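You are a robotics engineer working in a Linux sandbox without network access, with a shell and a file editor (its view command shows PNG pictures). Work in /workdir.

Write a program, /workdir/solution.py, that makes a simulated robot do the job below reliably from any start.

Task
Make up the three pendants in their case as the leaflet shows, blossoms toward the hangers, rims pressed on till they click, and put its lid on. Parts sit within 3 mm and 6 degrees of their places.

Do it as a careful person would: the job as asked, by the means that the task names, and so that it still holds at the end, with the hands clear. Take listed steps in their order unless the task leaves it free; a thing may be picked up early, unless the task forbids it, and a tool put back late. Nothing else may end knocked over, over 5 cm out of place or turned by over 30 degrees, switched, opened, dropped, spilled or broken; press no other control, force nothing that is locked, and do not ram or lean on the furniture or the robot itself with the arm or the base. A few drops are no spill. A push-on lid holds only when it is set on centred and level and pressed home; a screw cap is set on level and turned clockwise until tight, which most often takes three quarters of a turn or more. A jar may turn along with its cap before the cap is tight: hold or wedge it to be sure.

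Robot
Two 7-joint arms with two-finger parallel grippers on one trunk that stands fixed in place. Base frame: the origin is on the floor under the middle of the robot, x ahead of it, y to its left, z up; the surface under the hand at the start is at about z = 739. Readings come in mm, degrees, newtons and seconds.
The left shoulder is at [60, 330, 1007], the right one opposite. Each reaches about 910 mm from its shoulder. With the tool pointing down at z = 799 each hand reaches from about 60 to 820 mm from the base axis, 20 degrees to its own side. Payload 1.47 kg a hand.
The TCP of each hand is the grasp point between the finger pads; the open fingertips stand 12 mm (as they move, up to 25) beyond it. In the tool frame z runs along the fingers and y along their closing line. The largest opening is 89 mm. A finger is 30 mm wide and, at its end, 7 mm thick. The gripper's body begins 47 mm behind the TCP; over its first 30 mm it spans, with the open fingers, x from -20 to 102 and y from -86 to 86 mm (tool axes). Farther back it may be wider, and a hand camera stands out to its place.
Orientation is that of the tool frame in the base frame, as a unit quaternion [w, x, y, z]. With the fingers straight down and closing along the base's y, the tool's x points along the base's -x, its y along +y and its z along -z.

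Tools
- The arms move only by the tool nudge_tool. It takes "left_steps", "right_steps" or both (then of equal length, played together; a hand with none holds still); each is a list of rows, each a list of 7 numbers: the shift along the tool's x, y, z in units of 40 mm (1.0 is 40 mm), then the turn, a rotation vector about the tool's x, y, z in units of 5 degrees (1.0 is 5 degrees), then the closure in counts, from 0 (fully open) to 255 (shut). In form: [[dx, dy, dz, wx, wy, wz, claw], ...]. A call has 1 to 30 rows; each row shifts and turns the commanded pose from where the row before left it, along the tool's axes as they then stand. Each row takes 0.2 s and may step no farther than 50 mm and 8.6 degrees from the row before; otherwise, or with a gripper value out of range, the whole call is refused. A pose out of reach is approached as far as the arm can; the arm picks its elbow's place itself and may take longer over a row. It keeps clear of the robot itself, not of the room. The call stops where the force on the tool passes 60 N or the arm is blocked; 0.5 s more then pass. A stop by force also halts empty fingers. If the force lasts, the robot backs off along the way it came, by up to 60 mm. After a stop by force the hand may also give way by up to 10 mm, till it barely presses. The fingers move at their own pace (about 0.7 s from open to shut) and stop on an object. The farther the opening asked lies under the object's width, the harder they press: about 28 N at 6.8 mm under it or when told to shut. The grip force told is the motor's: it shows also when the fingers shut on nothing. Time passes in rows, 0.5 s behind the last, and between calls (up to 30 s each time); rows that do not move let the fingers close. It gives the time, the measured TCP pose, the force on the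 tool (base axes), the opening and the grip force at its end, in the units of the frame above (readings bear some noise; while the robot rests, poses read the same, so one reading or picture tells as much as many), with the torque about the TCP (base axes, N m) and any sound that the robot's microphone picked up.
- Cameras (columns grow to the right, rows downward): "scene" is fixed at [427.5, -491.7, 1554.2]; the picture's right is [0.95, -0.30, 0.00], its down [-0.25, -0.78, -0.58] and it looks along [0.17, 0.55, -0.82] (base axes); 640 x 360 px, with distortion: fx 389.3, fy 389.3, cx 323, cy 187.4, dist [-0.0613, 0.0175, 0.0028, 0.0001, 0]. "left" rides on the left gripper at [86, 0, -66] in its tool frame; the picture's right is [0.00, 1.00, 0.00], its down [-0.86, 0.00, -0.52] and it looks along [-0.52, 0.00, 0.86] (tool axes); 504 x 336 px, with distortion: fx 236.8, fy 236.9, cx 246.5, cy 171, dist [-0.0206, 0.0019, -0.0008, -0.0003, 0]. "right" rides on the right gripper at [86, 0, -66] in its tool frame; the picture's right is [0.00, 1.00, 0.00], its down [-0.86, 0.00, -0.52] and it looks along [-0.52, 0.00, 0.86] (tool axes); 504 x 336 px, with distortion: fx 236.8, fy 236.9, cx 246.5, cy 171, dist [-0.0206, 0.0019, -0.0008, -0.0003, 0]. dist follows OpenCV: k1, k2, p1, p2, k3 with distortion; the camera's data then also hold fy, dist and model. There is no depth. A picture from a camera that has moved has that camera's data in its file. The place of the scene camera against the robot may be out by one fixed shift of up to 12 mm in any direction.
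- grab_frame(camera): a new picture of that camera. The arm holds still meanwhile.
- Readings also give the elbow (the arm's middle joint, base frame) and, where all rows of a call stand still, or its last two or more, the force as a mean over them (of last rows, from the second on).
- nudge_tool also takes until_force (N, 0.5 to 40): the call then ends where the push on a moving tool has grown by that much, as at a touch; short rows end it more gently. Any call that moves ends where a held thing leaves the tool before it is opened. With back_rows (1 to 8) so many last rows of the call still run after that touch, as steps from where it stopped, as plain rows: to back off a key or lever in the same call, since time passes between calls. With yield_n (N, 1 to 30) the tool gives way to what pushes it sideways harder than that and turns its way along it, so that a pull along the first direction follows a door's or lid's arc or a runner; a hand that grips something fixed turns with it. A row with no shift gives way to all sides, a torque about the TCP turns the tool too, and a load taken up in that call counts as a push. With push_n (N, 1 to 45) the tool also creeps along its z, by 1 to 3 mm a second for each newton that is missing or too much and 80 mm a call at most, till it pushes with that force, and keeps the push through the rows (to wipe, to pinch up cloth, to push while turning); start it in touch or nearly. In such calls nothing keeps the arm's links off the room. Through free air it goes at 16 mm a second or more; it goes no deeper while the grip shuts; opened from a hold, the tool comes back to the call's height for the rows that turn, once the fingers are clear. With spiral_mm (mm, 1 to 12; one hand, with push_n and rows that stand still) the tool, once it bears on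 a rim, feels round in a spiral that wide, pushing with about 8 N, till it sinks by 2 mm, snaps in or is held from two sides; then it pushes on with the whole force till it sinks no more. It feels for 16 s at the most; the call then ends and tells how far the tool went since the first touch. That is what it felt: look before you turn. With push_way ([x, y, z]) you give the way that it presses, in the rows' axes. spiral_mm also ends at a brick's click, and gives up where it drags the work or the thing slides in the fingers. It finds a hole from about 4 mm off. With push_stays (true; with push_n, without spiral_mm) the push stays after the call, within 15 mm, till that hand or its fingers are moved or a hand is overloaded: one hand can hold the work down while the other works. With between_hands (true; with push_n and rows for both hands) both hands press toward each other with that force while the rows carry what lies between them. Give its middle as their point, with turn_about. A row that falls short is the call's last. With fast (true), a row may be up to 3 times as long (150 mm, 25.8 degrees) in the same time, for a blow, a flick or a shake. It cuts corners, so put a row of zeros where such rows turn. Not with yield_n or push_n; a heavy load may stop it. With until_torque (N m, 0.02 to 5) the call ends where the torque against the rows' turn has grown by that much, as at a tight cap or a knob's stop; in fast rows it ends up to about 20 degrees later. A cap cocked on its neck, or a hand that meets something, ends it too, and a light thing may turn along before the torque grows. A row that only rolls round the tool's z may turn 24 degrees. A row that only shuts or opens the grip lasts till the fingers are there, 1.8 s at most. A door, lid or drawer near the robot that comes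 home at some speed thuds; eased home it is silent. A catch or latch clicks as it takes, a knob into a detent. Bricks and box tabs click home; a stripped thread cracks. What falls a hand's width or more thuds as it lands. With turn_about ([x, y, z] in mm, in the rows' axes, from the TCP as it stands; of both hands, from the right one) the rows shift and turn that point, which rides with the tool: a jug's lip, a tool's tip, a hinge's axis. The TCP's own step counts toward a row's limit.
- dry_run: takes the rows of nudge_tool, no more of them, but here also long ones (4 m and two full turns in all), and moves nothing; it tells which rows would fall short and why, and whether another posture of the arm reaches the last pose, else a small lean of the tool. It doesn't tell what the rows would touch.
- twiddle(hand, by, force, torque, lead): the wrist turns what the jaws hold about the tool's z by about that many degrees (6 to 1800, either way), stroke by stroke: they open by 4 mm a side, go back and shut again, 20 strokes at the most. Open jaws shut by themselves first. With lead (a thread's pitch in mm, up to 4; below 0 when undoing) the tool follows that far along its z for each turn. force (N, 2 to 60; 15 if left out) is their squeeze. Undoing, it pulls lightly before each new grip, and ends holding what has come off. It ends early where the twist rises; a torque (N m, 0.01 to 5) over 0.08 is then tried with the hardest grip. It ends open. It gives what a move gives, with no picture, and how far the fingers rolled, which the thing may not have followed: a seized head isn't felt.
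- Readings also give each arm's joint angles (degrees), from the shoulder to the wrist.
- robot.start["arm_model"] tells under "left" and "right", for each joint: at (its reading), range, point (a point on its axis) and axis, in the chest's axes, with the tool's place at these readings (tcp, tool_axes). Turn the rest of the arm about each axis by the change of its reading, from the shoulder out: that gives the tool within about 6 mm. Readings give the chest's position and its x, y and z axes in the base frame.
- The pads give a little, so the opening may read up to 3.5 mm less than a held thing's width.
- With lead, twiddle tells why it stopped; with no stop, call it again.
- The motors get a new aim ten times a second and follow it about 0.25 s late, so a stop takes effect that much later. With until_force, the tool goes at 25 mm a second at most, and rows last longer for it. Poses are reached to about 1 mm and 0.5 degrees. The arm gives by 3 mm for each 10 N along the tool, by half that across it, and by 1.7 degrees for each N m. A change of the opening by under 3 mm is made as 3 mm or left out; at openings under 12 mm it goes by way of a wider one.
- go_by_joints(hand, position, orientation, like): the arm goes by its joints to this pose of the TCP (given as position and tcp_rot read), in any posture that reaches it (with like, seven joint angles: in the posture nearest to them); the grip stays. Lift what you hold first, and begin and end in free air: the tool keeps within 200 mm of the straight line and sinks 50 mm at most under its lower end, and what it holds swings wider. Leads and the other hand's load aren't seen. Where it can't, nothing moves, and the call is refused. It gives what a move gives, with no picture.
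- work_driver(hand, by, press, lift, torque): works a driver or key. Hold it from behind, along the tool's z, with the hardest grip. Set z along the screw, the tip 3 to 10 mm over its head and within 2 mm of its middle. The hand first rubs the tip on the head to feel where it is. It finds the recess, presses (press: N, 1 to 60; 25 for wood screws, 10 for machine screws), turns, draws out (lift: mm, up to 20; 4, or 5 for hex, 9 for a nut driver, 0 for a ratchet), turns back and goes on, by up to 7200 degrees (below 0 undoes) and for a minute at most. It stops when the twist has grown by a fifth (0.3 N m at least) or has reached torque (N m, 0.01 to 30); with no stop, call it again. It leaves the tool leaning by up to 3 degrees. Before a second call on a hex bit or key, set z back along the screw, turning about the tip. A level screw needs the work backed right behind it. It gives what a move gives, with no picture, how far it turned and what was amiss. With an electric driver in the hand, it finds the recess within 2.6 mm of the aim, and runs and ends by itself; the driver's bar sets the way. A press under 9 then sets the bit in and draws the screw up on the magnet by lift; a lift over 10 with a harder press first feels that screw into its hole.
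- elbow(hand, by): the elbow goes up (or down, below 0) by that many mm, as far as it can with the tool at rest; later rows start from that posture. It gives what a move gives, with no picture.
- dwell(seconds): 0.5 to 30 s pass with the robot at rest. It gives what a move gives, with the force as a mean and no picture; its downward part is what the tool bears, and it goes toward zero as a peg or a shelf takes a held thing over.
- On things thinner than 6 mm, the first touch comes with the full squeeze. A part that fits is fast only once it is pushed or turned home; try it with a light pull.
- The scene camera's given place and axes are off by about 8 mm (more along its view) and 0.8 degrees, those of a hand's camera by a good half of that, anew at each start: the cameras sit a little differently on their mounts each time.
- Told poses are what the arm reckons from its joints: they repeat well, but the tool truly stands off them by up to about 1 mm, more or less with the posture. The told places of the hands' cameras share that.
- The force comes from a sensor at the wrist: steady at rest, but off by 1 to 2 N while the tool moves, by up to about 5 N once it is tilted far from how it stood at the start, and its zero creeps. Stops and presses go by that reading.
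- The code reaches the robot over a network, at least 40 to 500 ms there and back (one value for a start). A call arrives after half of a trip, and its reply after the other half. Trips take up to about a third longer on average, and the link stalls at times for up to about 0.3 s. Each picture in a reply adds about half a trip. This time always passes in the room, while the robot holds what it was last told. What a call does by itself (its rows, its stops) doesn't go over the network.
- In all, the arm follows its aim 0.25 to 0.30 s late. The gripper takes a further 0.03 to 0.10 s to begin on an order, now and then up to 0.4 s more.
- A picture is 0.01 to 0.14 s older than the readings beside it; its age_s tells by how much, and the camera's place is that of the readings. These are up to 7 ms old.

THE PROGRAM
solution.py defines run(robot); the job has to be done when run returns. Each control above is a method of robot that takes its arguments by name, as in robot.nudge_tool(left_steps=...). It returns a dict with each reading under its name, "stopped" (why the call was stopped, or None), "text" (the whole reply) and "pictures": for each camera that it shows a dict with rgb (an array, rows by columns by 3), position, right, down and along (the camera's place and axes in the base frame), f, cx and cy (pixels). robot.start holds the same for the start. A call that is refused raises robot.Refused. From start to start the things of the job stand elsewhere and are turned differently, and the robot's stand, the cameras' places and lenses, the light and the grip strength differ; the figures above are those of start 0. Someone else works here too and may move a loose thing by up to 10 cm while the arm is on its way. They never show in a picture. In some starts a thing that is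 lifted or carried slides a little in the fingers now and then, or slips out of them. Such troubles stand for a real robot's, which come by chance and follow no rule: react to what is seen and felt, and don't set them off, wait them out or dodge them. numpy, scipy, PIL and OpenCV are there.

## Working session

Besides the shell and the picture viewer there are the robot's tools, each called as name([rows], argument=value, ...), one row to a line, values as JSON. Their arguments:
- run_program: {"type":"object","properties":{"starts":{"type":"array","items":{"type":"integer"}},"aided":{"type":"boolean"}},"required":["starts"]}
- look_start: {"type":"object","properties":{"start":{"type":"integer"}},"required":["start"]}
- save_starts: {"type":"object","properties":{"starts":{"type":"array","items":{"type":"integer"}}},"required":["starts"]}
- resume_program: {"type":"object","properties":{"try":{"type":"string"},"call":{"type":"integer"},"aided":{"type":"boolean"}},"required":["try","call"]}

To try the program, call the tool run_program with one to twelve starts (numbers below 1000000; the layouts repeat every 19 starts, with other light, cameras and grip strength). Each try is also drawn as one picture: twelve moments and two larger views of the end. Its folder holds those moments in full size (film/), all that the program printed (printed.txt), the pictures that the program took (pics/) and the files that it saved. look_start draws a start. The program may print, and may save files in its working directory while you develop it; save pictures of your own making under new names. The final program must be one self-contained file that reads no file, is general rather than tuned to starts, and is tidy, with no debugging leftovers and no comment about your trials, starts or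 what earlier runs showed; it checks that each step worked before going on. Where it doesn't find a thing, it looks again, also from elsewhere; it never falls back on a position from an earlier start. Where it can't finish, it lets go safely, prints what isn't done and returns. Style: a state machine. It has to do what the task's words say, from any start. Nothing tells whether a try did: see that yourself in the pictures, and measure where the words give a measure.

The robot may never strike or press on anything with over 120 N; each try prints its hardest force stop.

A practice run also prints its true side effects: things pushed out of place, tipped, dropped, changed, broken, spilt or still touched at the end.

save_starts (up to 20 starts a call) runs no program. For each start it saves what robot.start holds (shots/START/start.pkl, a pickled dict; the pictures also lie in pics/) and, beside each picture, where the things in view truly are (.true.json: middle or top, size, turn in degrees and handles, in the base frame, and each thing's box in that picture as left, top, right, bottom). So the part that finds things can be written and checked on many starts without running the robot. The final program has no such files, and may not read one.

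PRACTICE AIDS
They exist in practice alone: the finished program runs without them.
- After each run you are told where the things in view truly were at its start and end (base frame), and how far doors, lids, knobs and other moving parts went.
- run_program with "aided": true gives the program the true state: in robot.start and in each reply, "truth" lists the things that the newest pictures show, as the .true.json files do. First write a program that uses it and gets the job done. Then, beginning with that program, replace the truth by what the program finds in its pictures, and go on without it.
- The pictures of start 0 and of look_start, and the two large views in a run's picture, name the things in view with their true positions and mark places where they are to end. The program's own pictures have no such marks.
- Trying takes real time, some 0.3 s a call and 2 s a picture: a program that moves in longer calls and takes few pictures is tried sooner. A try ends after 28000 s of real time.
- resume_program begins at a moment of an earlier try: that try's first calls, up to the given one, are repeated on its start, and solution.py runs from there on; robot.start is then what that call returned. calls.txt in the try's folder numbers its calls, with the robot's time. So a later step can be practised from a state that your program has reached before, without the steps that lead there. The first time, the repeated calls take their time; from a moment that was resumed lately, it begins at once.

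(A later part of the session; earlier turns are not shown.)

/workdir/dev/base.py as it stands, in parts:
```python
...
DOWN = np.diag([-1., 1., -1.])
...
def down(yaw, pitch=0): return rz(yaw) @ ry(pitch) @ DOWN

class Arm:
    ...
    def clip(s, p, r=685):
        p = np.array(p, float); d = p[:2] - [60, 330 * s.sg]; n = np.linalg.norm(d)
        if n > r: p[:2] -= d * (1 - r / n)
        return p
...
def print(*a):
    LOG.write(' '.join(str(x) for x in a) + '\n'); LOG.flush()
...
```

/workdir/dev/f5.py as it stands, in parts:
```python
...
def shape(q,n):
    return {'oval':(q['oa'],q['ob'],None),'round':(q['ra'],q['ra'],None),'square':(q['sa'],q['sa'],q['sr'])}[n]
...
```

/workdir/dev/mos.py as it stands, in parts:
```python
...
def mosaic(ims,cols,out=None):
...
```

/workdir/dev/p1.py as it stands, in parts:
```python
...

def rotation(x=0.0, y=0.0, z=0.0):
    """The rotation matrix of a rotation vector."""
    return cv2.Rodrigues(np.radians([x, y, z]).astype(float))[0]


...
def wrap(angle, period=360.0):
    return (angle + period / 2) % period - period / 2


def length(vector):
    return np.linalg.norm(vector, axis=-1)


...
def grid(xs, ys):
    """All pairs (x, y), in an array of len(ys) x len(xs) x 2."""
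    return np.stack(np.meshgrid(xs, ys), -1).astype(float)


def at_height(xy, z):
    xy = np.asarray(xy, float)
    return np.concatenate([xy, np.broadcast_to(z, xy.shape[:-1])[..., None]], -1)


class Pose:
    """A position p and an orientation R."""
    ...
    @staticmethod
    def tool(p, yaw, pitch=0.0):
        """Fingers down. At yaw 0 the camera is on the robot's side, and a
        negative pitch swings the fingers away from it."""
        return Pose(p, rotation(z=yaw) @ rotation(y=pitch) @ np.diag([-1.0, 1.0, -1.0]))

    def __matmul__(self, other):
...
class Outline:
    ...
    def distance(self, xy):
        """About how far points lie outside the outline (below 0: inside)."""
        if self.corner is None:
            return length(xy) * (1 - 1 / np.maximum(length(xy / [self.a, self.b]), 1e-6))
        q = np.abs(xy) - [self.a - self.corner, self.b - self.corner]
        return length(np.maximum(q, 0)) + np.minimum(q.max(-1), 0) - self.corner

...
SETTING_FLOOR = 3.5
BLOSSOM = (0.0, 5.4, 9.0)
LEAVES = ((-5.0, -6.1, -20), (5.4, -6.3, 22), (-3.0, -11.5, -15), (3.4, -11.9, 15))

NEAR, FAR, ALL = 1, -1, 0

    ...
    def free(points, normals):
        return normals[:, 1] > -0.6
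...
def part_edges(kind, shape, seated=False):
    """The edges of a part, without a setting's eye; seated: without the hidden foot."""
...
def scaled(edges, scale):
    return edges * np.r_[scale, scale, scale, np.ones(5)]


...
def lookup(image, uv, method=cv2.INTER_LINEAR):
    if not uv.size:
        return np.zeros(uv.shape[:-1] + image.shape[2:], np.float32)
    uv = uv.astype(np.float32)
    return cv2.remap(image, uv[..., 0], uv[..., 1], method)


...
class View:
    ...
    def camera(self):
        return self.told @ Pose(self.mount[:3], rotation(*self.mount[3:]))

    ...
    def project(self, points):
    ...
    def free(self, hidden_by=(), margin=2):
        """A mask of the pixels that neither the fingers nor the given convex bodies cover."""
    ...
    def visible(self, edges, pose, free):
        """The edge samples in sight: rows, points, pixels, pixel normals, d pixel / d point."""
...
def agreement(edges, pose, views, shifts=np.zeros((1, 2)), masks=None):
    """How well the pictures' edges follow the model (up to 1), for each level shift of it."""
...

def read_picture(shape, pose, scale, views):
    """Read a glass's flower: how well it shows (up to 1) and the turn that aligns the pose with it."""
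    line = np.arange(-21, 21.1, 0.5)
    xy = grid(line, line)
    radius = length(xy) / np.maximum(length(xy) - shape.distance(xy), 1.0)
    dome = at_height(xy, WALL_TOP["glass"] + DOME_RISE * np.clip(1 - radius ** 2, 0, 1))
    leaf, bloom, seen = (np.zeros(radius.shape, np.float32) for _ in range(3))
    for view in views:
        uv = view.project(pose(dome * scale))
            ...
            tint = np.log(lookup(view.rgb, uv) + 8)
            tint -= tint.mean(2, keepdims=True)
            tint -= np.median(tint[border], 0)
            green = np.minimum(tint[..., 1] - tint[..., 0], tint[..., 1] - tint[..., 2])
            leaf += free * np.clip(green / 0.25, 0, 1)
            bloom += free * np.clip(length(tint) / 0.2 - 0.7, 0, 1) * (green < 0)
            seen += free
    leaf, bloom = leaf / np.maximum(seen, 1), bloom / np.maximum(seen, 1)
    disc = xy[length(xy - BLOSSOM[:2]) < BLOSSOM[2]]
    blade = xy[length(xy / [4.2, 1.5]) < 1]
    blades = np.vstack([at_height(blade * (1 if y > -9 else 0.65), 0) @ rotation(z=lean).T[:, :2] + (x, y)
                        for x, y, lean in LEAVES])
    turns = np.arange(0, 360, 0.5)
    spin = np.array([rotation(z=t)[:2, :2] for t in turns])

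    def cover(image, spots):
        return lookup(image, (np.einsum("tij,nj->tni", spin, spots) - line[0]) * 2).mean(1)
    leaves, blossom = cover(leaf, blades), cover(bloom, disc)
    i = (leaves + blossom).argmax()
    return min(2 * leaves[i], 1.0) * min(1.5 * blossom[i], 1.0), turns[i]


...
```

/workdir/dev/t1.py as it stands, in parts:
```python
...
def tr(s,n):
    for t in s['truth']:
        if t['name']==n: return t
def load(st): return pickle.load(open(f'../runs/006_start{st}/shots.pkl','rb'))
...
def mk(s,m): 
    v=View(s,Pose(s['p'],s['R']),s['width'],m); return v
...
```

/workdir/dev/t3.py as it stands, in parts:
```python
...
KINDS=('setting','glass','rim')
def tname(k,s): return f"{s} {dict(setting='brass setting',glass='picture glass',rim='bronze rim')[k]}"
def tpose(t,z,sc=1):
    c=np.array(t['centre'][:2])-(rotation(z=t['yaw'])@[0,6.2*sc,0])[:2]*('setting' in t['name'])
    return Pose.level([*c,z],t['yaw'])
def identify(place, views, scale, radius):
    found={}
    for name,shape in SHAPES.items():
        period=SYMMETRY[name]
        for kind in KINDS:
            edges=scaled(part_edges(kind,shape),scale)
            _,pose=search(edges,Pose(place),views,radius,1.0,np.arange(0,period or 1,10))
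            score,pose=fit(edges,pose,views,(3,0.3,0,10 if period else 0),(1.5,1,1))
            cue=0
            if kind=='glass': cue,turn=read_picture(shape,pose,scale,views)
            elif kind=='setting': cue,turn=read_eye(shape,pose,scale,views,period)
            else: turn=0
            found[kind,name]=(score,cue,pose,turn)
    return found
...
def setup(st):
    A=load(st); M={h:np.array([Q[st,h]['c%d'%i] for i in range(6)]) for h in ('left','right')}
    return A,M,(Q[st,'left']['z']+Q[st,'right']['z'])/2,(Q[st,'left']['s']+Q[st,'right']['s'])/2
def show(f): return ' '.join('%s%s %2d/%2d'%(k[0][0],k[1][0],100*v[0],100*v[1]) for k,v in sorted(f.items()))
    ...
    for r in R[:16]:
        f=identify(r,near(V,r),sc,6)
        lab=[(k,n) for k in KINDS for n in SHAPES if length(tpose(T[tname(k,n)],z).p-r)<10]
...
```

```bash
cd /workdir/dev; sed -i 's/        f=identify(r,near(V,r),sc,6)/        if not near(V,r): continue\n        f=identify(r,near(V,r),sc,6)/' t3.py; python t3.py
```

```text
0 sr go 65/ 0 gr 77/ 0 gs 58/ 0 ro 49/ 0 rr 51/ 0 rs 41/ 0 so 63/ 0 sr 76/53 ss 56/22 1.2 -1
0 gr go 61/73 gr 82/100 gs 55/79 ro 42/ 0 rr 47/ 0 rs 37/ 0 so 57/ 0 sr 72/ 2 ss 53/ 0 1.7 0
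0 go go 89/52 gr 67/45 gs 61/56 ro 57/ 0 rr 55/ 0 rs 40/ 0 so 82/ 2 sr 68/ 9 ss 56/ 0 1.1 -0
0 rr go 68/ 0 gr 69/ 0 gs 56/ 0 ro 56/ 0 rr 64/ 0 rs 46/ 0 so 61/ 0 sr 65/ 7 ss 51/ 0 0.9 -0
0 so go 82/ 0 gr 72/ 0 gs 58/ 0 ro 56/ 0 rr 55/ 0 rs 42/ 0 so 79/51 sr 70/14 ss 57/ 0 0.7 1
0 ro go 72/ 0 gr 60/ 0 gs 52/ 0 ro 63/ 0 rr 55/ 0 rs 46/ 0 so 65/-4 sr 57/16 ss 49/ 0 0.6 2
0 gs go 50/57 gr 51/66 gs 76/62 ro 37/ 0 rr 39/ 0 rs 44/ 0 so 44/ 0 sr 47/ 6 ss 64/ 0 0.9 -2
0 ss go 53/ 0 gr 53/ 0 gs 72/ 0 ro 34/ 0 rr 37/ 0 rs 48/ 0 so 48/ 0 sr 49/41 ss 73/45 1.5 0
0 rs go 47/ 0 gr 49/ 0 gs 58/ 0 ro 39/ 0 rr 36/ 0 rs 53/ 0 so 37/ 1 sr 39/ 3 ss 50/ 1 1.2 1
0 -- go 41/ 0 gr 41/ 0 gs 35/ 0 ro 30/ 0 rr 29/ 0 rs 22/ 0 so 33/-3 sr 31/13 ss 31/11 
0 -- go 26/ 0 gr 22/ 0 gs 27/ 0 ro 22/ 0 rr 18/ 0 rs 19/ 0 so 20/ 8 sr 20/11 ss 20/ 6 
0 -- go 34/ 0 gr 36/ 0 gs 46/ 0 ro 30/ 0 rr 27/ 0 rs 27/ 0 so 32/ 3 sr 28/13 ss 34/ 9 
0 -- go 43/ 0 gr 37/ 0 gs 34/ 0 ro 30/ 0 rr 27/ 0 rs 22/ 0 so 41/ 2 sr 35/17 ss 34/18 
10.352463722229004
4 sr go 76/ 0 gr 82/ 0 gs 66/ 0 ro 61/ 0 rr 69/ 0 rs 50/ 0 so 74/ 2 sr 84/64 ss 65/ 8 0.5 0
4 gr go 65/70 gr 87/94 gs 59/53 ro 45/ 0 rr 49/ 0 rs 38/ 0 so 63/ 5 sr 78/ 5 ss 58/ 1 0.5 -0
4 so go 78/ 0 gr 64/ 0 gs 54/ 0 ro 57/ 0 rr 49/ 0 rs 42/ 0 so 74/45 sr 64/30 ss 54/-1 1.2 -3
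4 ss go 60/ 0 gr 59/ 0 gs 76/ 0 ro 50/ 0 rr 51/ 0 rs 53/ 0 so 59/-1 sr 59/51 ss 77/64 0.9 0
4 go go 88/44 gr 64/40 gs 52/38 ro 49/ 0 rr 44/ 0 rs 35/ 0 so 74/ 0 sr 56/ 4 ss 50/ 0 1.0 -0
4 ro go 69/ 0 gr 61/ 0 gs 51/ 0 ro 66/ 0 rr 53/ 0 rs 45/ 0 so 62/-3 sr 55/11 ss 44/ 4 0.9 0
4 rr go 63/ 0 gr 61/ 0 gs 51/ 0 ro 52/ 0 rr 60/ 0 rs 44/ 0 so 54/-1 sr 54/14 ss 45/ 2 0.6 0
4 gs go 56/32 gr 58/62 gs 85/66 ro 39/ 0 rr 41/ 0 rs 48/ 0 so 46/ 0 sr 52/ 5 ss 70/ 2 1.3 0
4 rs go 56/ 0 gr 57/ 0 gs 63/ 0 ro 51/ 0 rr 51/ 0 rs 62/ 0 so 52/-3 sr 52/18 ss 59/ 0 1.8 -1
4 -- go 41/ 0 gr 42/ 0 gs 36/ 0 ro 32/ 0 rr 34/ 0 rs 26/ 0 so 37/-3 sr 35/12 ss 32/10 
4 -- go 34/ 0 gr 31/ 0 gs 36/ 0 ro 32/ 0 rr 28/ 0 rs 33/ 0 so 33/-2 sr 30/21 ss 35/17 
4 -- go 47/ 0 gr 38/ 0 gs 34/ 0 ro 36/ 0 rr 34/ 0 rs 31/ 0 so 37/ 7 sr 39/ 8 ss 29/ 8 
9.63913345336914
5 sr go 76/ 0 gr 82/ 0 gs 64/ 0 ro 59/ 0 rr 69/ 0 rs 51/ 0 so 71/ 0 sr 84/43 ss 63/ 2 1.2 -1
5 gr go 66/69 gr 86/100 gs 59/53 ro 48/ 0 rr 51/ 0 rs 41/ 0 so 62/ 2 sr 76/ 2 ss 56/-1 0.5 0
5 rr go 59/ 0 gr 63/ 0 gs 54/ 0 ro 54/ 0 rr 69/ 0 rs 48/ 0 so 56/ 1 sr 59/ 4 ss 49/ 5 0.5 0
5 ro go 72/ 0 gr 67/ 0 gs 54/ 0 ro 75/ 0 rr 63/ 0 rs 53/ 0 so 70/ 1 sr 63/14 ss 55/14 0.7 0
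5 go go 87/42 gr 72/50 gs 57/58 ro 50/ 0 rr 51/ 0 rs 37/ 0 so 73/ 0 sr 64/ 3 ss 53/ 0 0.6 1
5 gs go 54/29 gr 57/90 gs 83/67 ro 39/ 0 rr 44/ 0 rs 45/ 0 so 50/ 1 sr 53/ 3 ss 71/ 2 0.2 -5
5 ss go 59/ 0 gr 61/ 0 gs 72/ 0 ro 51/ 0 rr 53/ 0 rs 61/ 0 so 59/ 2 sr 59/25 ss 77/28 0.3 -0
5 so go 71/ 0 gr 62/ 0 gs 62/ 0 ro 58/ 0 rr 58/ 0 rs 53/ 0 so 71/46 sr 64/45 ss 61/13 0.8 -2
5 rs go 53/ 0 gr 53/ 0 gs 65/ 0 ro 50/ 0 rr 50/ 0 rs 66/ 0 so 49/-2 sr 49/16 ss 57/ 1 0.3 0
5 -- go 45/ 0 gr 44/ 0 gs 37/ 0 ro 36/ 0 rr 34/ 0 rs 33/ 0 so 41/-1 sr 38/13 ss 33/10 
5 -- go 40/ 0 gr 40/ 0 gs 45/ 0 ro 33/ 0 rr 33/ 0 rs 33/ 0 so 38/ 2 sr 33/13 ss 37/10 
5 -- go 42/ 0 gr 40/ 0 gs 33/ 0 ro 31/ 0 rr 30/ 0 rs 25/ 0 so 40/ 3 sr 37/15 ss 31/ 9 
9.052860736846924
14 so go 82/ 0 gr 75/ 0 gs 58/ 0 ro 68/ 0 rr 58/ 0 rs 46/ 0 so 83/70 sr 74/46 ss 58/ 0 1.2 2
14 go go 89/47 gr 73/55 gs 57/54 ro 53/ 0 rr 51/ 0 rs 39/ 0 so 82/ 0 sr 66/10 ss 52/-2 1.0 0
14 sr go 61/ 0 gr 71/ 0 gs 57/ 0 ro 48/ 0 rr 49/ 0 rs 39/ 0 so 61/ 0 sr 73/58 ss 56/31 0.8 -1
14 gs go 60/73 gr 60/60 gs 85/67 ro 45/ 0 rr 50/ 0 rs 60/ 0 so 57/ 2 sr 57/ 6 ss 75/ 6 0.9 -0
14 ro go 72/ 0 gr 64/ 0 gs 52/ 0 ro 70/ 0 rr 58/ 0 rs 49/ 0 so 69/-2 sr 58/14 ss 51/11 1.0 0
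14 gr go 71/75 gr 82/71 gs 62/57 ro 53/ 0 rr 54/ 0 rs 44/ 0 so 64/ 6 sr 75/13 ss 58/-1 0.2 -2
14 rr go 54/ 0 gr 56/ 0 gs 45/ 0 ro 46/ 0 rr 53/ 0 rs 40/ 0 so 47/ 2 sr 51/ 6 ss 42/ 7 1.7 -0
14 rs go 54/ 0 gr 55/ 0 gs 65/ 0 ro 49/ 0 rr 46/ 0 rs 65/ 0 so 48/-2 sr 52/ 5 ss 66/ 2 0.5 0
14 ss go 53/ 0 gr 55/ 0 gs 69/ 0 ro 38/ 0 rr 42/ 0 rs 46/ 0 so 52/ 1 sr 52/45 ss 71/49 0.1 0
14 -- go 43/ 0 gr 42/ 0 gs 35/ 0 ro 33/ 0 rr 32/ 0 rs 26/ 0 so 36/-1 sr 34/15 ss 32/10 
14 -- go 38/ 0 gr 40/ 0 gs 50/ 0 ro 36/ 0 rr 29/ 0 rs 33/ 0 so 34/-6 sr 36/13 ss 43/12 
14 -- go 45/ 0 gr 38/ 0 gs 35/ 0 ro 32/ 0 rr 32/ 0 rs 32/ 0 so 35/ 0 sr 37/ 9 ss 29/ 8 
9.794542789459229
```

```bash
cd /workdir/dev; cat > t4.py <<'E'
from t3 import *
for st in (0,4,5,14):
    A,M,z,sc=setup(st)
    for i,s in enumerate(A):
        lab=[(k,n) for k in KINDS for n in SHAPES if tname(k,n)==s['tag']]
        if not lab or not tr(s,s['tag']): continue
        tp=tpose(tr(s,s['tag']),z,sc); v=mk(s,M[s['hand']])
        f=identify(tp.p+[1.5,-1,0],[v],sc,4)
        _,_,p,turn=f[lab[0]]; e='%.1f %.1f'%(length(p.p-tp.p),wrap(p.yaw+turn-tp.yaw,360 if lab[0][0]!='rim' else SYMMETRY[lab[0][1]] or 1))
        print(st,i,lab[0][0][0]+lab[0][1][0],show(f),e,int(length(v.camera.p-tp.p)))
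E
python t4.py | sort -k3,3 -s
```

```text
0 44 go go 75/68 gr 60/82 gs 50/84 ro 44/ 0 rr 37/ 0 rs 33/ 0 so 68/ 1 sr 51/ 6 ss 45/11 0.5 -16.2 157
0 45 go go 74/65 gr 54/88 gs 47/86 ro 42/ 0 rr 40/ 0 rs 34/ 0 so 66/ 1 sr 52/14 ss 48/ 0 0.8 -15.8 156
4 44 go go 72/43 gr 58/44 gs 44/52 ro 38/ 0 rr 33/ 0 rs 22/ 0 so 63/ 1 sr 45/ 7 ss 36/ 2 0.8 2.9 150
4 45 go go 68/54 gr 43/41 gs 40/61 ro 35/ 0 rr 33/ 0 rs 26/ 0 so 57/ 1 sr 41/ 6 ss 39/ 1 1.0 -12.7 150
5 24 go go 80/53 gr 64/78 gs 50/73 ro 41/ 0 rr 40/ 0 rs 32/ 0 so 64/ 0 sr 55/ 3 ss 47/ 1 0.3 -24.0 140
5 25 go go 64/ 3 gr 50/ 1 gs 51/ 3 ro 43/ 0 rr 47/ 0 rs 38/ 0 so 52/ 3 sr 46/22 ss 43/-2 0.4 -19.7 177
14 44 go go 71/42 gr 65/43 gs 45/37 ro 38/ 0 rr 34/ 0 rs 27/ 0 so 60/ 2 sr 47/ 6 ss 37/ 1 0.5 3.5 143
14 45 go go 69/55 gr 49/70 gs 44/44 ro 35/ 0 rr 35/ 0 rs 28/ 0 so 58/ 9 sr 45/ 4 ss 41/ 1 2.1 -17.6 143
0 24 gr go 56/100 gr 73/100 gs 50/100 ro 36/ 0 rr 40/ 0 rs 30/ 0 so 46/ 0 sr 63/ 7 ss 43/ 2 0.6 0.0 154
0 25 gr go 52/100 gr 65/100 gs 44/100 ro 32/ 0 rr 35/ 0 rs 26/ 0 so 41/ 3 sr 55/ 7 ss 40/ 2 0.8 0.0 156
4 24 gr go 63/100 gr 81/100 gs 56/100 ro 38/ 0 rr 43/ 0 rs 33/ 0 so 55/ 2 sr 72/12 ss 50/ 1 0.5 -0.5 158
4 25 gr go 64/100 gr 79/100 gs 54/100 ro 37/ 0 rr 40/ 0 rs 31/ 0 so 55/ 1 sr 68/ 9 ss 48/ 2 0.6 -0.5 158
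5 26 gr go 60/100 gr 77/100 gs 53/100 ro 39/ 0 rr 41/ 0 rs 31/ 0 so 53/11 sr 64/11 ss 46/ 1 0.7 -0.5 153
5 27 gr go 56/100 gr 81/100 gs 53/100 ro 31/ 0 rr 35/ 0 rs 27/ 0 so 49/ 1 sr 66/ 5 ss 48/ 2 0.4 -1.0 152
14 22 gr go 57/41 gr 67/100 gs 50/39 ro 42/ 0 rr 40/ 0 rs 33/ 0 so 55/ 7 sr 59/22 ss 45/16 0.2 -3.5 224
14 23 gr go 42/ 0 gr 43/ 0 gs 32/ 0 ro 20/ 0 rr 18/ 0 rs 15/ 0 so 36/24 sr 36/ 9 ss 34/ 5 0.6 5.0 212
0 28 gs go 44/65 gr 46/58 gs 73/61 ro 31/ 0 rr 28/ 0 rs 31/ 0 so 40/ 1 sr 40/ 6 ss 58/ 3 0.4 -0.3 155
0 29 gs go 38/43 gr 39/100 gs 67/75 ro 27/ 0 rr 24/ 0 rs 30/ 0 so 33/ 1 sr 35/11 ss 53/ 8 0.2 -5.1 157
4 28 gs go 50/100 gr 55/70 gs 80/81 ro 32/ 0 rr 29/ 0 rs 35/ 0 so 46/ 3 sr 47/ 8 ss 66/ 5 0.7 0.2 157
4 29 gs go 50/46 gr 51/100 gs 79/80 ro 31/ 0 rr 32/ 0 rs 35/ 0 so 40/ 3 sr 42/17 ss 61/ 1 0.7 1.2 159
5 30 gs go 51/100 gr 48/100 gs 75/99 ro 32/ 0 rr 28/ 0 rs 34/ 0 so 39/ 0 sr 40/22 ss 56/ 6 0.2 -0.2 152
5 31 gs go 47/50 gr 48/37 gs 75/100 ro 26/ 0 rr 27/ 0 rs 32/ 0 so 36/-1 sr 37/12 ss 54/ 1 0.3 -0.3 153
14 26 gs go 52/100 gr 43/100 gs 69/90 ro 35/ 0 rr 34/ 0 rs 39/ 0 so 47/11 sr 45/ 8 ss 64/ 2 0.4 -0.2 146
14 27 gs go 48/45 gr 49/45 gs 77/87 ro 32/ 0 rr 32/ 0 rs 40/ 0 so 44/ 1 sr 47/ 5 ss 71/ 0 0.4 -0.3 146
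0 50 ro go 45/ 0 gr 34/ 0 gs 37/ 0 ro 51/ 0 rr 28/ 0 rs 24/ 0 so 30/ 1 sr 27/14 ss 28/ 9 0.2 -0.0 156
0 51 ro go 41/ 0 gr 34/ 0 gs 37/ 0 ro 49/ 0 rr 24/ 0 rs 23/ 0 so 34/ 0 sr 27/ 9 ss 23/ 9 0.2 0.3 156
4 50 ro go 41/ 0 gr 40/ 0 gs 34/ 0 ro 49/ 0 rr 26/ 0 rs 23/ 0 so 33/ 1 sr 22/ 9 ss 26/15 0.8 -0.9 151
4 51 ro go 45/ 0 gr 38/ 0 gs 28/ 0 ro 47/ 0 rr 25/ 0 rs 23/ 0 so 32/ 4 sr 27/16 ss 24/ 5 0.9 -1.4 150
5 50 ro go 47/ 0 gr 37/ 0 gs 33/ 0 ro 60/ 0 rr 32/ 0 rs 25/ 0 so 42/ 2 sr 31/19 ss 30/ 7 0.9 -0.2 140
5 51 ro go 55/ 0 gr 50/ 0 gs 44/ 0 ro 64/ 0 rr 31/ 0 rs 31/ 0 so 39/ 1 sr 34/15 ss 33/17 0.9 -0.3 143
14 50 ro go 50/ 0 gr 43/ 0 gs 38/ 0 ro 60/ 0 rr 30/ 0 rs 28/ 0 so 43/ 2 sr 33/19 ss 31/ 1 0.6 -0.8 143
14 51 ro go 39/ 0 gr 43/ 0 gs 34/ 0 ro 64/ 0 rr 30/ 0 rs 32/ 0 so 41/ 1 sr 32/23 ss 32/11 0.3 0.1 143
0 52 rr go 42/ 0 gr 39/ 0 gs 33/ 0 ro 31/ 0 rr 52/ 0 rs 28/ 0 so 34/ 0 sr 37/17 ss 28/13 0.3 -0.0 156
0 53 rr go 50/ 0 gr 43/ 0 gs 37/ 0 ro 35/ 0 rr 58/ 0 rs 32/ 0 so 42/ 5 sr 43/17 ss 32/ 9 0.5 0.0 156
4 52 rr go 42/ 0 gr 34/ 0 gs 29/ 0 ro 29/ 0 rr 46/ 0 rs 23/ 0 so 31/ 3 sr 33/16 ss 27/10 0.5 0.0 150
4 53 rr go 37/ 0 gr 35/ 0 gs 28/ 0 ro 26/ 0 rr 38/ 0 rs 21/ 0 so 31/ 2 sr 30/17 ss 24/14 0.3 -0.0 150
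5 52 rr go 47/ 0 gr 38/ 0 gs 33/ 0 ro 38/ 0 rr 55/ 0 rs 32/ 0 so 36/ 0 sr 42/19 ss 32/13 1.0 0.0 137
5 53 rr go 45/ 0 gr 38/ 0 gs 36/ 0 ro 37/ 0 rr 62/ 0 rs 32/ 0 so 41/ 2 sr 40/22 ss 31/16 1.1 0.0 142
14 52 rr go 43/ 0 gr 36/ 0 gs 34/ 0 ro 32/ 0 rr 51/ 0 rs 29/ 0 so 35/ 3 sr 36/19 ss 30/14 0.9 0.0 143
14 53 rr go 43/ 0 gr 40/ 0 gs 31/ 0 ro 32/ 0 rr 51/ 0 rs 26/ 0 so 40/ 8 sr 36/16 ss 28/16 0.3 0.0 143
0 32 rs go 36/ 0 gr 28/ 0 gs 42/ 0 ro 32/ 0 rr 29/ 0 rs 54/ 0 so 27/ 1 sr 21/20 ss 35/ 4 0.5 0.7 159
0 33 rs go 38/ 0 gr 34/ 0 gs 44/ 0 ro 33/ 0 rr 30/ 0 rs 55/ 0 so 35/ 3 sr 30/14 ss 47/ 3 0.9 0.1 161
4 32 rs go 34/ 0 gr 35/ 0 gs 47/ 0 ro 39/ 0 rr 37/ 0 rs 47/ 0 so 31/ 1 sr 31/24 ss 39/ 1 1.3 0.5 193
4 33 rs go 36/ 0 gr 34/ 0 gs 46/ 0 ro 31/ 0 rr 37/ 0 rs 46/ 0 so 32/ 0 sr 30/27 ss 37/ 1 1.5 0.1 192
5 34 rs go 37/ 0 gr 33/ 0 gs 34/ 0 ro 31/ 0 rr 30/ 0 rs 52/ 0 so 31/ 0 sr 25/16 ss 34/ 8 0.4 0.6 156
5 35 rs go 44/ 0 gr 37/ 0 gs 41/ 0 ro 34/ 0 rr 35/ 0 rs 63/ 0 so 39/ 1 sr 33/32 ss 50/ 3 0.4 0.5 153
14 30 rs go 45/ 0 gr 42/ 0 gs 42/ 0 ro 33/ 0 rr 29/ 0 rs 60/ 0 so 40/ 3 sr 31/14 ss 49/ 7 0.4 -0.2 147
14 31 rs go 54/ 0 gr 46/ 0 gs 57/ 0 ro 41/ 0 rr 40/ 0 rs 67/ 0 so 48/ 4 sr 47/17 ss 66/ 2 0.7 0.2 147
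0 22 so go 66/ 0 gr 53/ 0 gs 41/ 0 ro 34/ 0 rr 28/ 0 rs 23/ 0 so 64/12 sr 46/ 6 ss 36/ 1 0.6 1.6 155
0 23 so go 70/ 0 gr 53/ 0 gs 42/ 0 ro 41/ 0 rr 39/ 0 rs 31/ 0 so 72/70 sr 55/55 ss 47/ 1 0.8 0.5 160
4 22 so go 71/ 0 gr 52/ 0 gs 42/ 0 ro 36/ 0 rr 32/ 0 rs 27/ 0 so 67/43 sr 47/13 ss 37/ 0 0.6 -0.7 148
4 23 so go 76/ 0 gr 53/ 0 gs 43/ 0 ro 36/ 0 rr 36/ 0 rs 24/ 0 so 71/46 sr 50/15 ss 43/ 2 0.6 -0.6 149
5 22 so go 65/ 0 gr 63/ 0 gs 54/ 0 ro 51/ 0 rr 46/ 0 rs 39/ 0 so 62/47 sr 62/46 ss 55/ 0 1.3 -2.7 221
5 23 so go 70/ 0 gr 66/ 0 gs 51/ 0 ro 43/ 0 rr 36/ 0 rs 37/ 0 so 61/ 0 sr 56/11 ss 47/ 6 0.8 -0.6 207
14 42 so go 63/ 0 gr 60/ 0 gs 41/ 0 ro 45/ 0 rr 39/ 0 rs 31/ 0 so 69/65 sr 53/10 ss 46/ 5 0.2 0.3 145
14 43 so go 68/ 0 gr 52/ 0 gs 41/ 0 ro 33/ 0 rr 30/ 0 rs 25/ 0 so 63/59 sr 45/43 ss 40/ 3 0.5 -1.3 141
0 46 sr go 54/ 0 gr 64/ 0 gs 45/ 0 ro 35/ 0 rr 35/ 0 rs 28/ 0 so 50/ 1 sr 65/58 ss 46/ 1 0.5 -1.0 159
0 47 sr go 53/ 0 gr 68/ 0 gs 46/ 0 ro 34/ 0 rr 34/ 0 rs 27/ 0 so 50/ 0 sr 66/66 ss 45/11 0.2 -1.0 156
4 46 sr go 51/ 0 gr 55/ 0 gs 42/ 0 ro 30/ 0 rr 30/ 0 rs 26/ 0 so 45/ 0 sr 60/55 ss 40/11 0.4 0.0 153
4 47 sr go 55/ 0 gr 67/ 0 gs 43/ 0 ro 28/ 0 rr 29/ 0 rs 21/ 0 so 37/ 2 sr 57/41 ss 37/ 1 0.9 0.0 149
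5 46 sr go 54/ 0 gr 66/ 0 gs 44/ 0 ro 37/ 0 rr 37/ 0 rs 30/ 0 so 51/ 1 sr 65/48 ss 47/ 1 1.1 -1.0 133
5 47 sr go 58/ 0 gr 71/ 0 gs 50/ 0 ro 36/ 0 rr 37/ 0 rs 30/ 0 so 53/ 2 sr 68/67 ss 48/19 1.2 -1.0 139
14 46 sr go 61/ 0 gr 71/ 0 gs 50/ 0 ro 36/ 0 rr 38/ 0 rs 33/ 0 so 56/ 1 sr 70/43 ss 49/ 1 0.5 2.0 140
14 47 sr go 54/ 0 gr 69/ 0 gs 47/ 0 ro 33/ 0 rr 34/ 0 rs 26/ 0 so 46/ 2 sr 64/56 ss 41/ 0 0.4 2.0 142
0 26 ss go 42/ 0 gr 41/ 0 gs 63/ 0 ro 27/ 0 rr 28/ 0 rs 40/ 0 so 40/ 0 sr 42/11 ss 63/20 0.9 0.6 154
0 27 ss go 47/ 0 gr 49/ 0 gs 72/ 0 ro 35/ 0 rr 35/ 0 rs 45/ 0 so 48/ 0 sr 51/64 ss 74/66 1.1 0.7 159
4 26 ss go 43/ 0 gr 42/ 0 gs 57/ 0 ro 27/ 0 rr 28/ 0 rs 34/ 0 so 44/ 2 sr 44/60 ss 61/54 0.6 3.4 161
4 27 ss go 44/ 0 gr 42/ 0 gs 63/ 0 ro 30/ 0 rr 29/ 0 rs 33/ 0 so 38/ 8 sr 37/67 ss 59/69 0.6 -0.3 162
5 28 ss go 52/ 0 gr 51/ 0 gs 68/ 0 ro 31/ 0 rr 32/ 0 rs 35/ 0 so 46/ 4 sr 45/46 ss 68/45 0.5 -1.0 150
5 29 ss go 56/ 1 gr 56/ 0 gs 77/ 0 ro 38/ 0 rr 35/ 0 rs 40/ 0 so 49/ 1 sr 50/72 ss 73/72 0.5 -0.3 150
14 24 ss go 47/ 0 gr 42/ 0 gs 65/ 0 ro 27/ 0 rr 29/ 0 rs 34/ 0 so 43/ 1 sr 42/72 ss 67/73 0.3 -0.4 150
14 25 ss go 55/ 0 gr 54/ 0 gs 73/ 0 ro 38/ 0 rr 38/ 0 rs 46/ 0 so 50/ 1 sr 52/46 ss 73/60 0.3 0.0 148
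```

```bash
cd /workdir/dev; cat > t5.py <<'E'
from t3 import *
ims={n:[] for n in SHAPES}
for st in (0,4,5,14):
    A,M,z,sc=setup(st)
    for i,s in enumerate(A):
        lab=[n for n in SHAPES if tname('glass',n)==s['tag']]
        if not lab or not tr(s,s['tag']) or (st,i) in ((5,25),(14,22),(14,23)): continue
        tp=tpose(tr(s,s['tag']),z,sc); v=mk(s,M[s['hand']]); shape=SHAPES[lab[0]]
        _,p=fit(scaled(part_edges('glass',shape),sc),tp,[v],(3,.3,0,0))
        line=np.arange(-22,22,0.125); xy=grid(line,line[::-1])
        radius = length(xy) / np.maximum(length(xy) - shape.distance(xy), 1.0)
        dome = at_height(xy, WALL_TOP["glass"] + DOME_RISE * np.clip(1 - radius ** 2, 0, 1))
        ims[lab[0]].append(lookup(v.rgb,v.project(p(dome*sc)),cv2.INTER_CUBIC))
out=[]
for n in SHAPES:
    for im in ims[n][:2]+[ims[n][-1],np.median(ims[n],0)]:
        im=np.clip(im,0,255).astype(np.uint8)[...,::-1].copy()
        for k in range(-20,21,5):
            c=int((k+22)*8); 
            for j in range(-20,21,5): cv2.circle(im,(c,int((j+22)*8)),2 if k==0 or j==0 else 1,(0,0,0),-1)
        out.append(im)
mosaic(out,4,'../view/a.png')
E
python t5.py
```

```text
(no output)
```

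View /workdir/view/a.png

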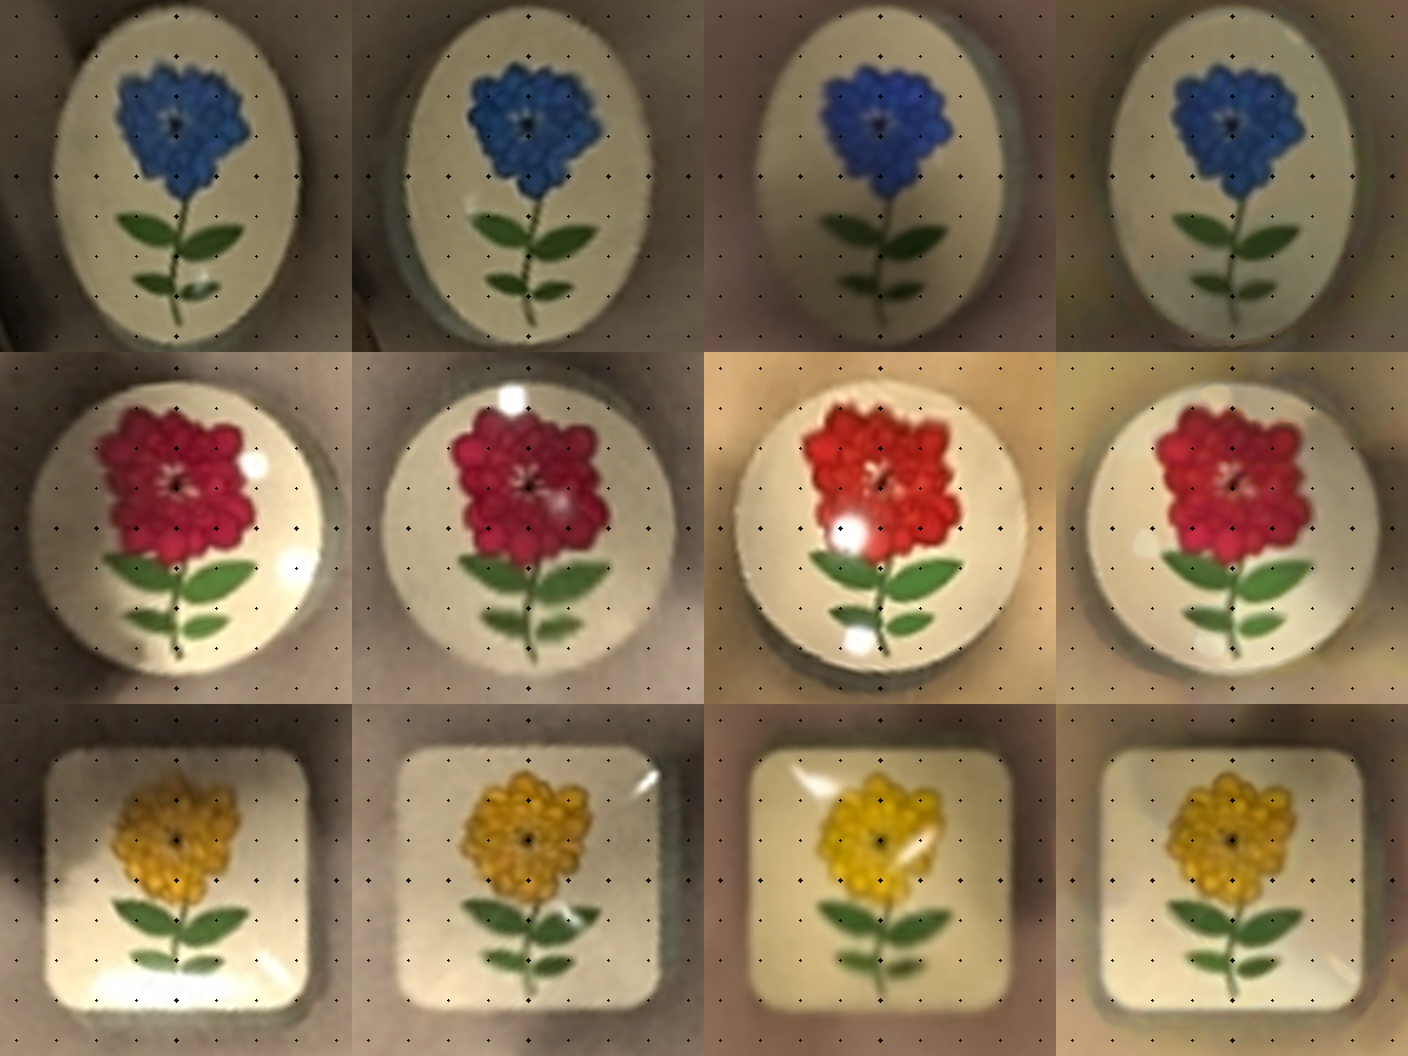

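```bash
cd /workdir/dev; python - <<'E'
s=open('p1.py').read()
a=s.index('BLOSSOM ='); b=s.index('NEAR, FAR')
s=s[:a]+'''FENCE_TOP = 3.0
# The flower, in parts of the glass's half sizes: the blossom's x, y and radius;
# each leaf's x, y, half length and lean.
BLOSSOM = (0.0, 0.31, 0.48)
LEAVES = ((-0.235, -0.315, 0.28, -25), (0.3, -0.37, 0.28, 25),
          (-0.17, -0.65, 0.18, -15), (0.22, -0.685, 0.18, 20))

'''+s[b:]
a=s.index('    disc = xy[length'); b=s.index('    spin = np.array')
s=s[:a]+'''    size, unit = np.array([shape.a, shape.b]), xy[length(xy) < 5] / 5
    disc = (unit * BLOSSOM[2] + BLOSSOM[:2]) * size
    blades = np.vstack([(unit * [half, half / 3]) @ rotation(z=lean).T[:2, :2] + (x, y)
                        for x, y, half, lean in LEAVES]) * size
    turns = np.arange(0, 360, period or 0.5)
'''+s[b:]
s=s.replace('def read_picture(shape, pose, scale, views):','def read_flower(shape, pose, scale, views, period):')
s=s.replace('''    def tool(p, yaw, pitch=0.0):
        """Fingers down. At yaw 0 the camera is on the robot's side, and a
        negative pitch swings the fingers away from it."""
        return Pose(p, rotation(z=yaw) @ rotation(y=pitch) @ np.diag([-1.0, 1.0, -1.0]))
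''','''    def tool(p, yaw, pitch=0.0, lean=0.0):
        """Fingers down. At yaw 0 the camera is on the robot's side. Pitch swings the
        fingers toward the camera's side, lean along their closing line."""
        return Pose(p, rotation(z=yaw) @ rotation(x=lean) @ rotation(y=pitch) @ DOWN)
''')
s=s.replace('''def rotation(x=0.0''','''DOWN = np.diag([-1.0, 1.0, -1.0])


def rotation(x=0.0''')
open('p1.py','w').write(s)
s=open('t3.py').read().replace('read_picture(shape,pose,scale,views)','read_flower(shape,pose,scale,views,period)')
open('t3.py','w').write(s)
E
python t4.py | sort -k3,3 -s | awk '$3 ~ /^g/ {print $1,$2,$3,$4,$5,$6,$7,$8,$9,$(NF-2),$(NF-1),$NF}'
python - <<'E'
import pickle
S=pickle.load(open('/workdir/runs/006_start0/shots.pkl','rb'))
for i in (17,18,19,21,23,25,27,40,41,45): print(S[i]['hand'],S[i]['p'],S[i]['q'])
E
tail -n 25 /workdir/runs/005_start0/log.txt | cut -c1-260
```

```text
0 44 go go 75/100 gr 60/58 gs 50/50 0.5 -0.2 157
0 45 go go 74/100 gr 54/97 gs 47/60 0.8 0.2 156
4 44 go go 72/74 gr 58/20 gs 44/58 0.8 -0.1 150
4 45 go go 68/100 gr 43/33 gs 40/31 1.0 0.3 150
5 24 go go 80/100 gr 64/65 gs 50/32 0.3 0.0 140
5 25 go go 64/ 5 gr 50/ 0 0.4 -0.7 177
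14 44 go go 71/67 gr 65/33 gs 45/ 0.5 -0.5 143
14 45 go go 69/72 gr 49/30 gs 44/37 2.1 14.4 143
0 24 gr go 56/100 gr 73/100 gs 50/55 0.6 0.0 154
0 25 gr go 52/25 gr 65/100 gs 44/70 0.8 0.5 156
4 24 gr go 63/90 gr 81/100 gs 56/100 0.5 0.0 158
4 25 gr go 64/44 gr 79/100 gs 54/100 0.6 0.0 158
5 26 gr go 60/74 gr 77/100 gs 53/69 0.7 0.5 153
5 27 gr go 56/18 gr 81/100 gs 53/63 0.4 0.0 152
14 22 gr go 57/19 gr 67/95 gs 50/59 0.2 -0.5 224
14 23 gr go 42/ 0 gr 43/ 0 0.6 5.0 212
0 28 gs go 44/33 gr 46/56 gs 73/100 0.4 0.2 155
0 29 gs go 38/22 gr 39/97 gs 67/100 0.2 0.4 157
4 28 gs go 50/32 gr 55/68 gs 80/100 0.7 0.2 157
4 29 gs go 50/69 gr 51/100 gs 79/100 0.7 0.2 159
5 30 gs go 51/44 gr 48/100 gs 75/100 0.2 -0.2 152
5 31 gs go 47/24 gr 48/35 gs 75/100 0.3 -0.3 153
14 26 gs go 52/46 gr 43/100 gs 69/100 0.4 -0.2 146
14 27 gs go 48/24 gr 49/36 gs 77/100 0.4 -0.3 146
left [605.4  27.6 828.5] [167.8, -57.7, -117.6, 83.4, -52.7, 70.9, -84.0]
left [591.8  35.  828.4] [167.9, -51.8, -122.5, 88.5, -46.7, 66.3, -40.5]
left [577.4  30.2 828.5] [169.0, -48.2, -125.2, 92.0, -43.2, 63.4, 4.5]
left [600.   43.5 868.1] [150.5, -92.1, -77.0, 87.7, -77.4, 89.1, -51.5]
left [487.9  61.4 801. ] [143.9, -92.0, -83.3, 115.3, -90.0, 95.5, -24.5]
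left [437.7 249.9 796.2] [105.4, -96.8, -82.5, 139.9, -89.1, 98.4, -19.0]
left [631.1 258.9 799.1] [130.8, -95.6, -80.2, 97.7, -94.3, 98.8, -30.8]
right [593.4  -4.6 828.9] [59.5, 45.2, -38.5, 84.7, 30.3, 61.0, -83.6]
right [578.4  -0.9 829. ] [66.6, 46.3, -46.3, 88.0, 36.6, 61.7, -41.6]
right [ 551.5 -198.2  803.1] [59.7, 30.0, -47.4, 117.7, 31.3, 45.5, -93.4]
right go [ 521. -266.  850.] err [0.2 0.  0.2] [ 0.11 -0.03  0.04] None 25.7 []
right go [ 486. -266.  860.] err [-0.1  0.2  0.5] [ 0.    0.   -0.11] None 28.2 []
grip [485.6, -266.8, 859.8] [0.1, 0.3, 0.1] [-0.04, 0.02, 0.0] 52.1 0.0 None {}
right go [ 486.  -266.   765.4] err [-0.1 -0.1 -0.1] [ 0.    0.11 -0.11] None 31.7 []
grip [485.7, -266.1, 765.3] [-0.1, 0.2, 0.3] [-0.03, -0.01, 0.0] 44.3 27.0 None {}
right go [ 486. -266.  860.] err [ 0.1 -0.1  0.4] [ 0.    0.   -0.11] None 36.2 []
right go [480. -60. 950.] err [0.2 0.1 0.1] [ 0.1  -0.19 -0.31] None 39.7 []
left go [ 480.  250. 1050.] err [-25.5  44.7 -14. ] [ 7.41  7.29 26.88] None 43.2 []
left go [480.3 -90.8 977.2] err [-17.74 239.43  37.85] [ 4.67  4.59 17.13] None 45.7 []
left go [480.3 -76.8 994. ] err [-19.14 206.44  20.37] [22.72  7.13 15.28] None 47.6 []
left go [ 480.  300. 1050.] err [ -18.3 -169.5  -34.8] [ 2.86  4.34 16.18] None 49.9 []
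right go [ 486. -266.  860.] err [ 0.2 -1.3  0.3] [-0.11 -0.11 -0.11] None 52.9 []
right go [ 486.  -266.   765.4] err [ 0.  -0.5 -0.1] [ 0.    0.   -0.11] None 54.9 []
grip [486.0, -266.6, 765.6] [0.1, 0.2, -0.1] [-0.03, 0.01, 0.01] 52.5 0.0 None {}
right go [ 486. -266.  950.] err [-0.4 -0.8  0.5] [ 0.    0.   -0.11] None 58.5 []
left go [699. 164. 860.] err [-236.5  -33.5  155.4] [-26.92   4.02  33.59] None 59.6 []
grip [462.7, 130.6, 1015.5] [-0.2, 0.1, 0.3] [0.0, -0.04, 0.02] 47.7 0.0 None {}
left go [699.  164.  765.8] err [-236.3  -33.4  248.2] [-26.62   4.4   33.76] None 62.4 []
grip [462.6, 130.6, 1014.0] [0.1, 0.1, 0.4] [0.01, -0.01, -0.01] 32.8 0.0 None {}
left go [699. 164. 860.] err [-235.   -33.   152.9] [-26.3    4.77  33.84] None 65.5 []
left go [550. 100. 950.] err [-85.   30.9  61.1] [-26.09   0.66  17.07] None 67.2 []
left go [550.  50. 950.] err [-84.4  79.8  61.1] [52.97 11.98 12.96] None 68.3 []
right go [ 480. -250. 1050.] err [-0.6  0.  -0.2] [ 0.    0.   -0.11] None 69.9 []
right go [528.1 115.  991.1] err [-0.54 -0.6  -0.53] [-0.11  0.09  0.07] None 74.8 []
right go [522.  146.2 991.1] err [  2.55 -17.39  -1.93] [ -0.37   0.04 -16.17] None 76.8 []
```

```bash
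cd /workdir/dev; cat > t6.py <<'E'
from t3 import *
def draw(v,edges,pose,zoom=6,half=45,col=(0,255,0),hidden=()):
    c=v.project(pose([0,0,4.])).round().astype(int)
    im=cv2.copyMakeBorder(v.rgb.astype(np.uint8)[...,::-1],half,half,half,half,0)[c[1]:c[1]+2*half,c[0]:c[0]+2*half]
    im=cv2.resize(im,None,fx=zoom,fy=zoom,interpolation=cv2.INTER_CUBIC)
    for u in v.visible(edges,pose,v.free(hidden))[2]:
        cv2.circle(im,tuple(((u-c+half+.5)*zoom).round().astype(int).tolist()),1,col,-1)
    return im
if __name__=='__main__':
  out=[]
  for st,i in ((14,45),(4,53),(0,22),(4,26)):
    A,M,z,sc=setup(st); s=A[i]
    lab=[(k,n) for k in KINDS for n in SHAPES if tname(k,n)==s['tag']][0]
    tp=tpose(tr(s,s['tag']),z,sc); v=mk(s,M[s['hand']]); e=scaled(part_edges(lab[0],SHAPES[lab[1]]),sc)
    p=identify(tp.p+[1.5,-1,0],[v],sc,4)[lab][2]
    s2,p2=fit(e,tp,[v],(3,.3,0,5),(1.5,1,1)); print(s2,agreement(e,p,[v]),p2.p-tp.p,p2.yaw-tp.yaw)
    out+=[draw(v,e,p),draw(v,e,p2)]
  mosaic(out[::2]+out[1::2],4,'../view/a.png')
E
python t6.py
```

```text
0.7068000532894676 [0.69378277] [-0.05913421 -0.34061771  0.06083085] 0.6684632390065133
0.38923783491344854 [0.38762366] [0.26998763 0.15173539 0.07442576] 1.5860699420500168e-08
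0.6470075901292578 [0.64721541] [-0.23873721 -0.53522319 -0.02829856] 1.0864751849775587
0.6216746345742779 [0.6191413] [ 0.0661137  -0.01759746 -0.07191385] 0.6855969333992675
```

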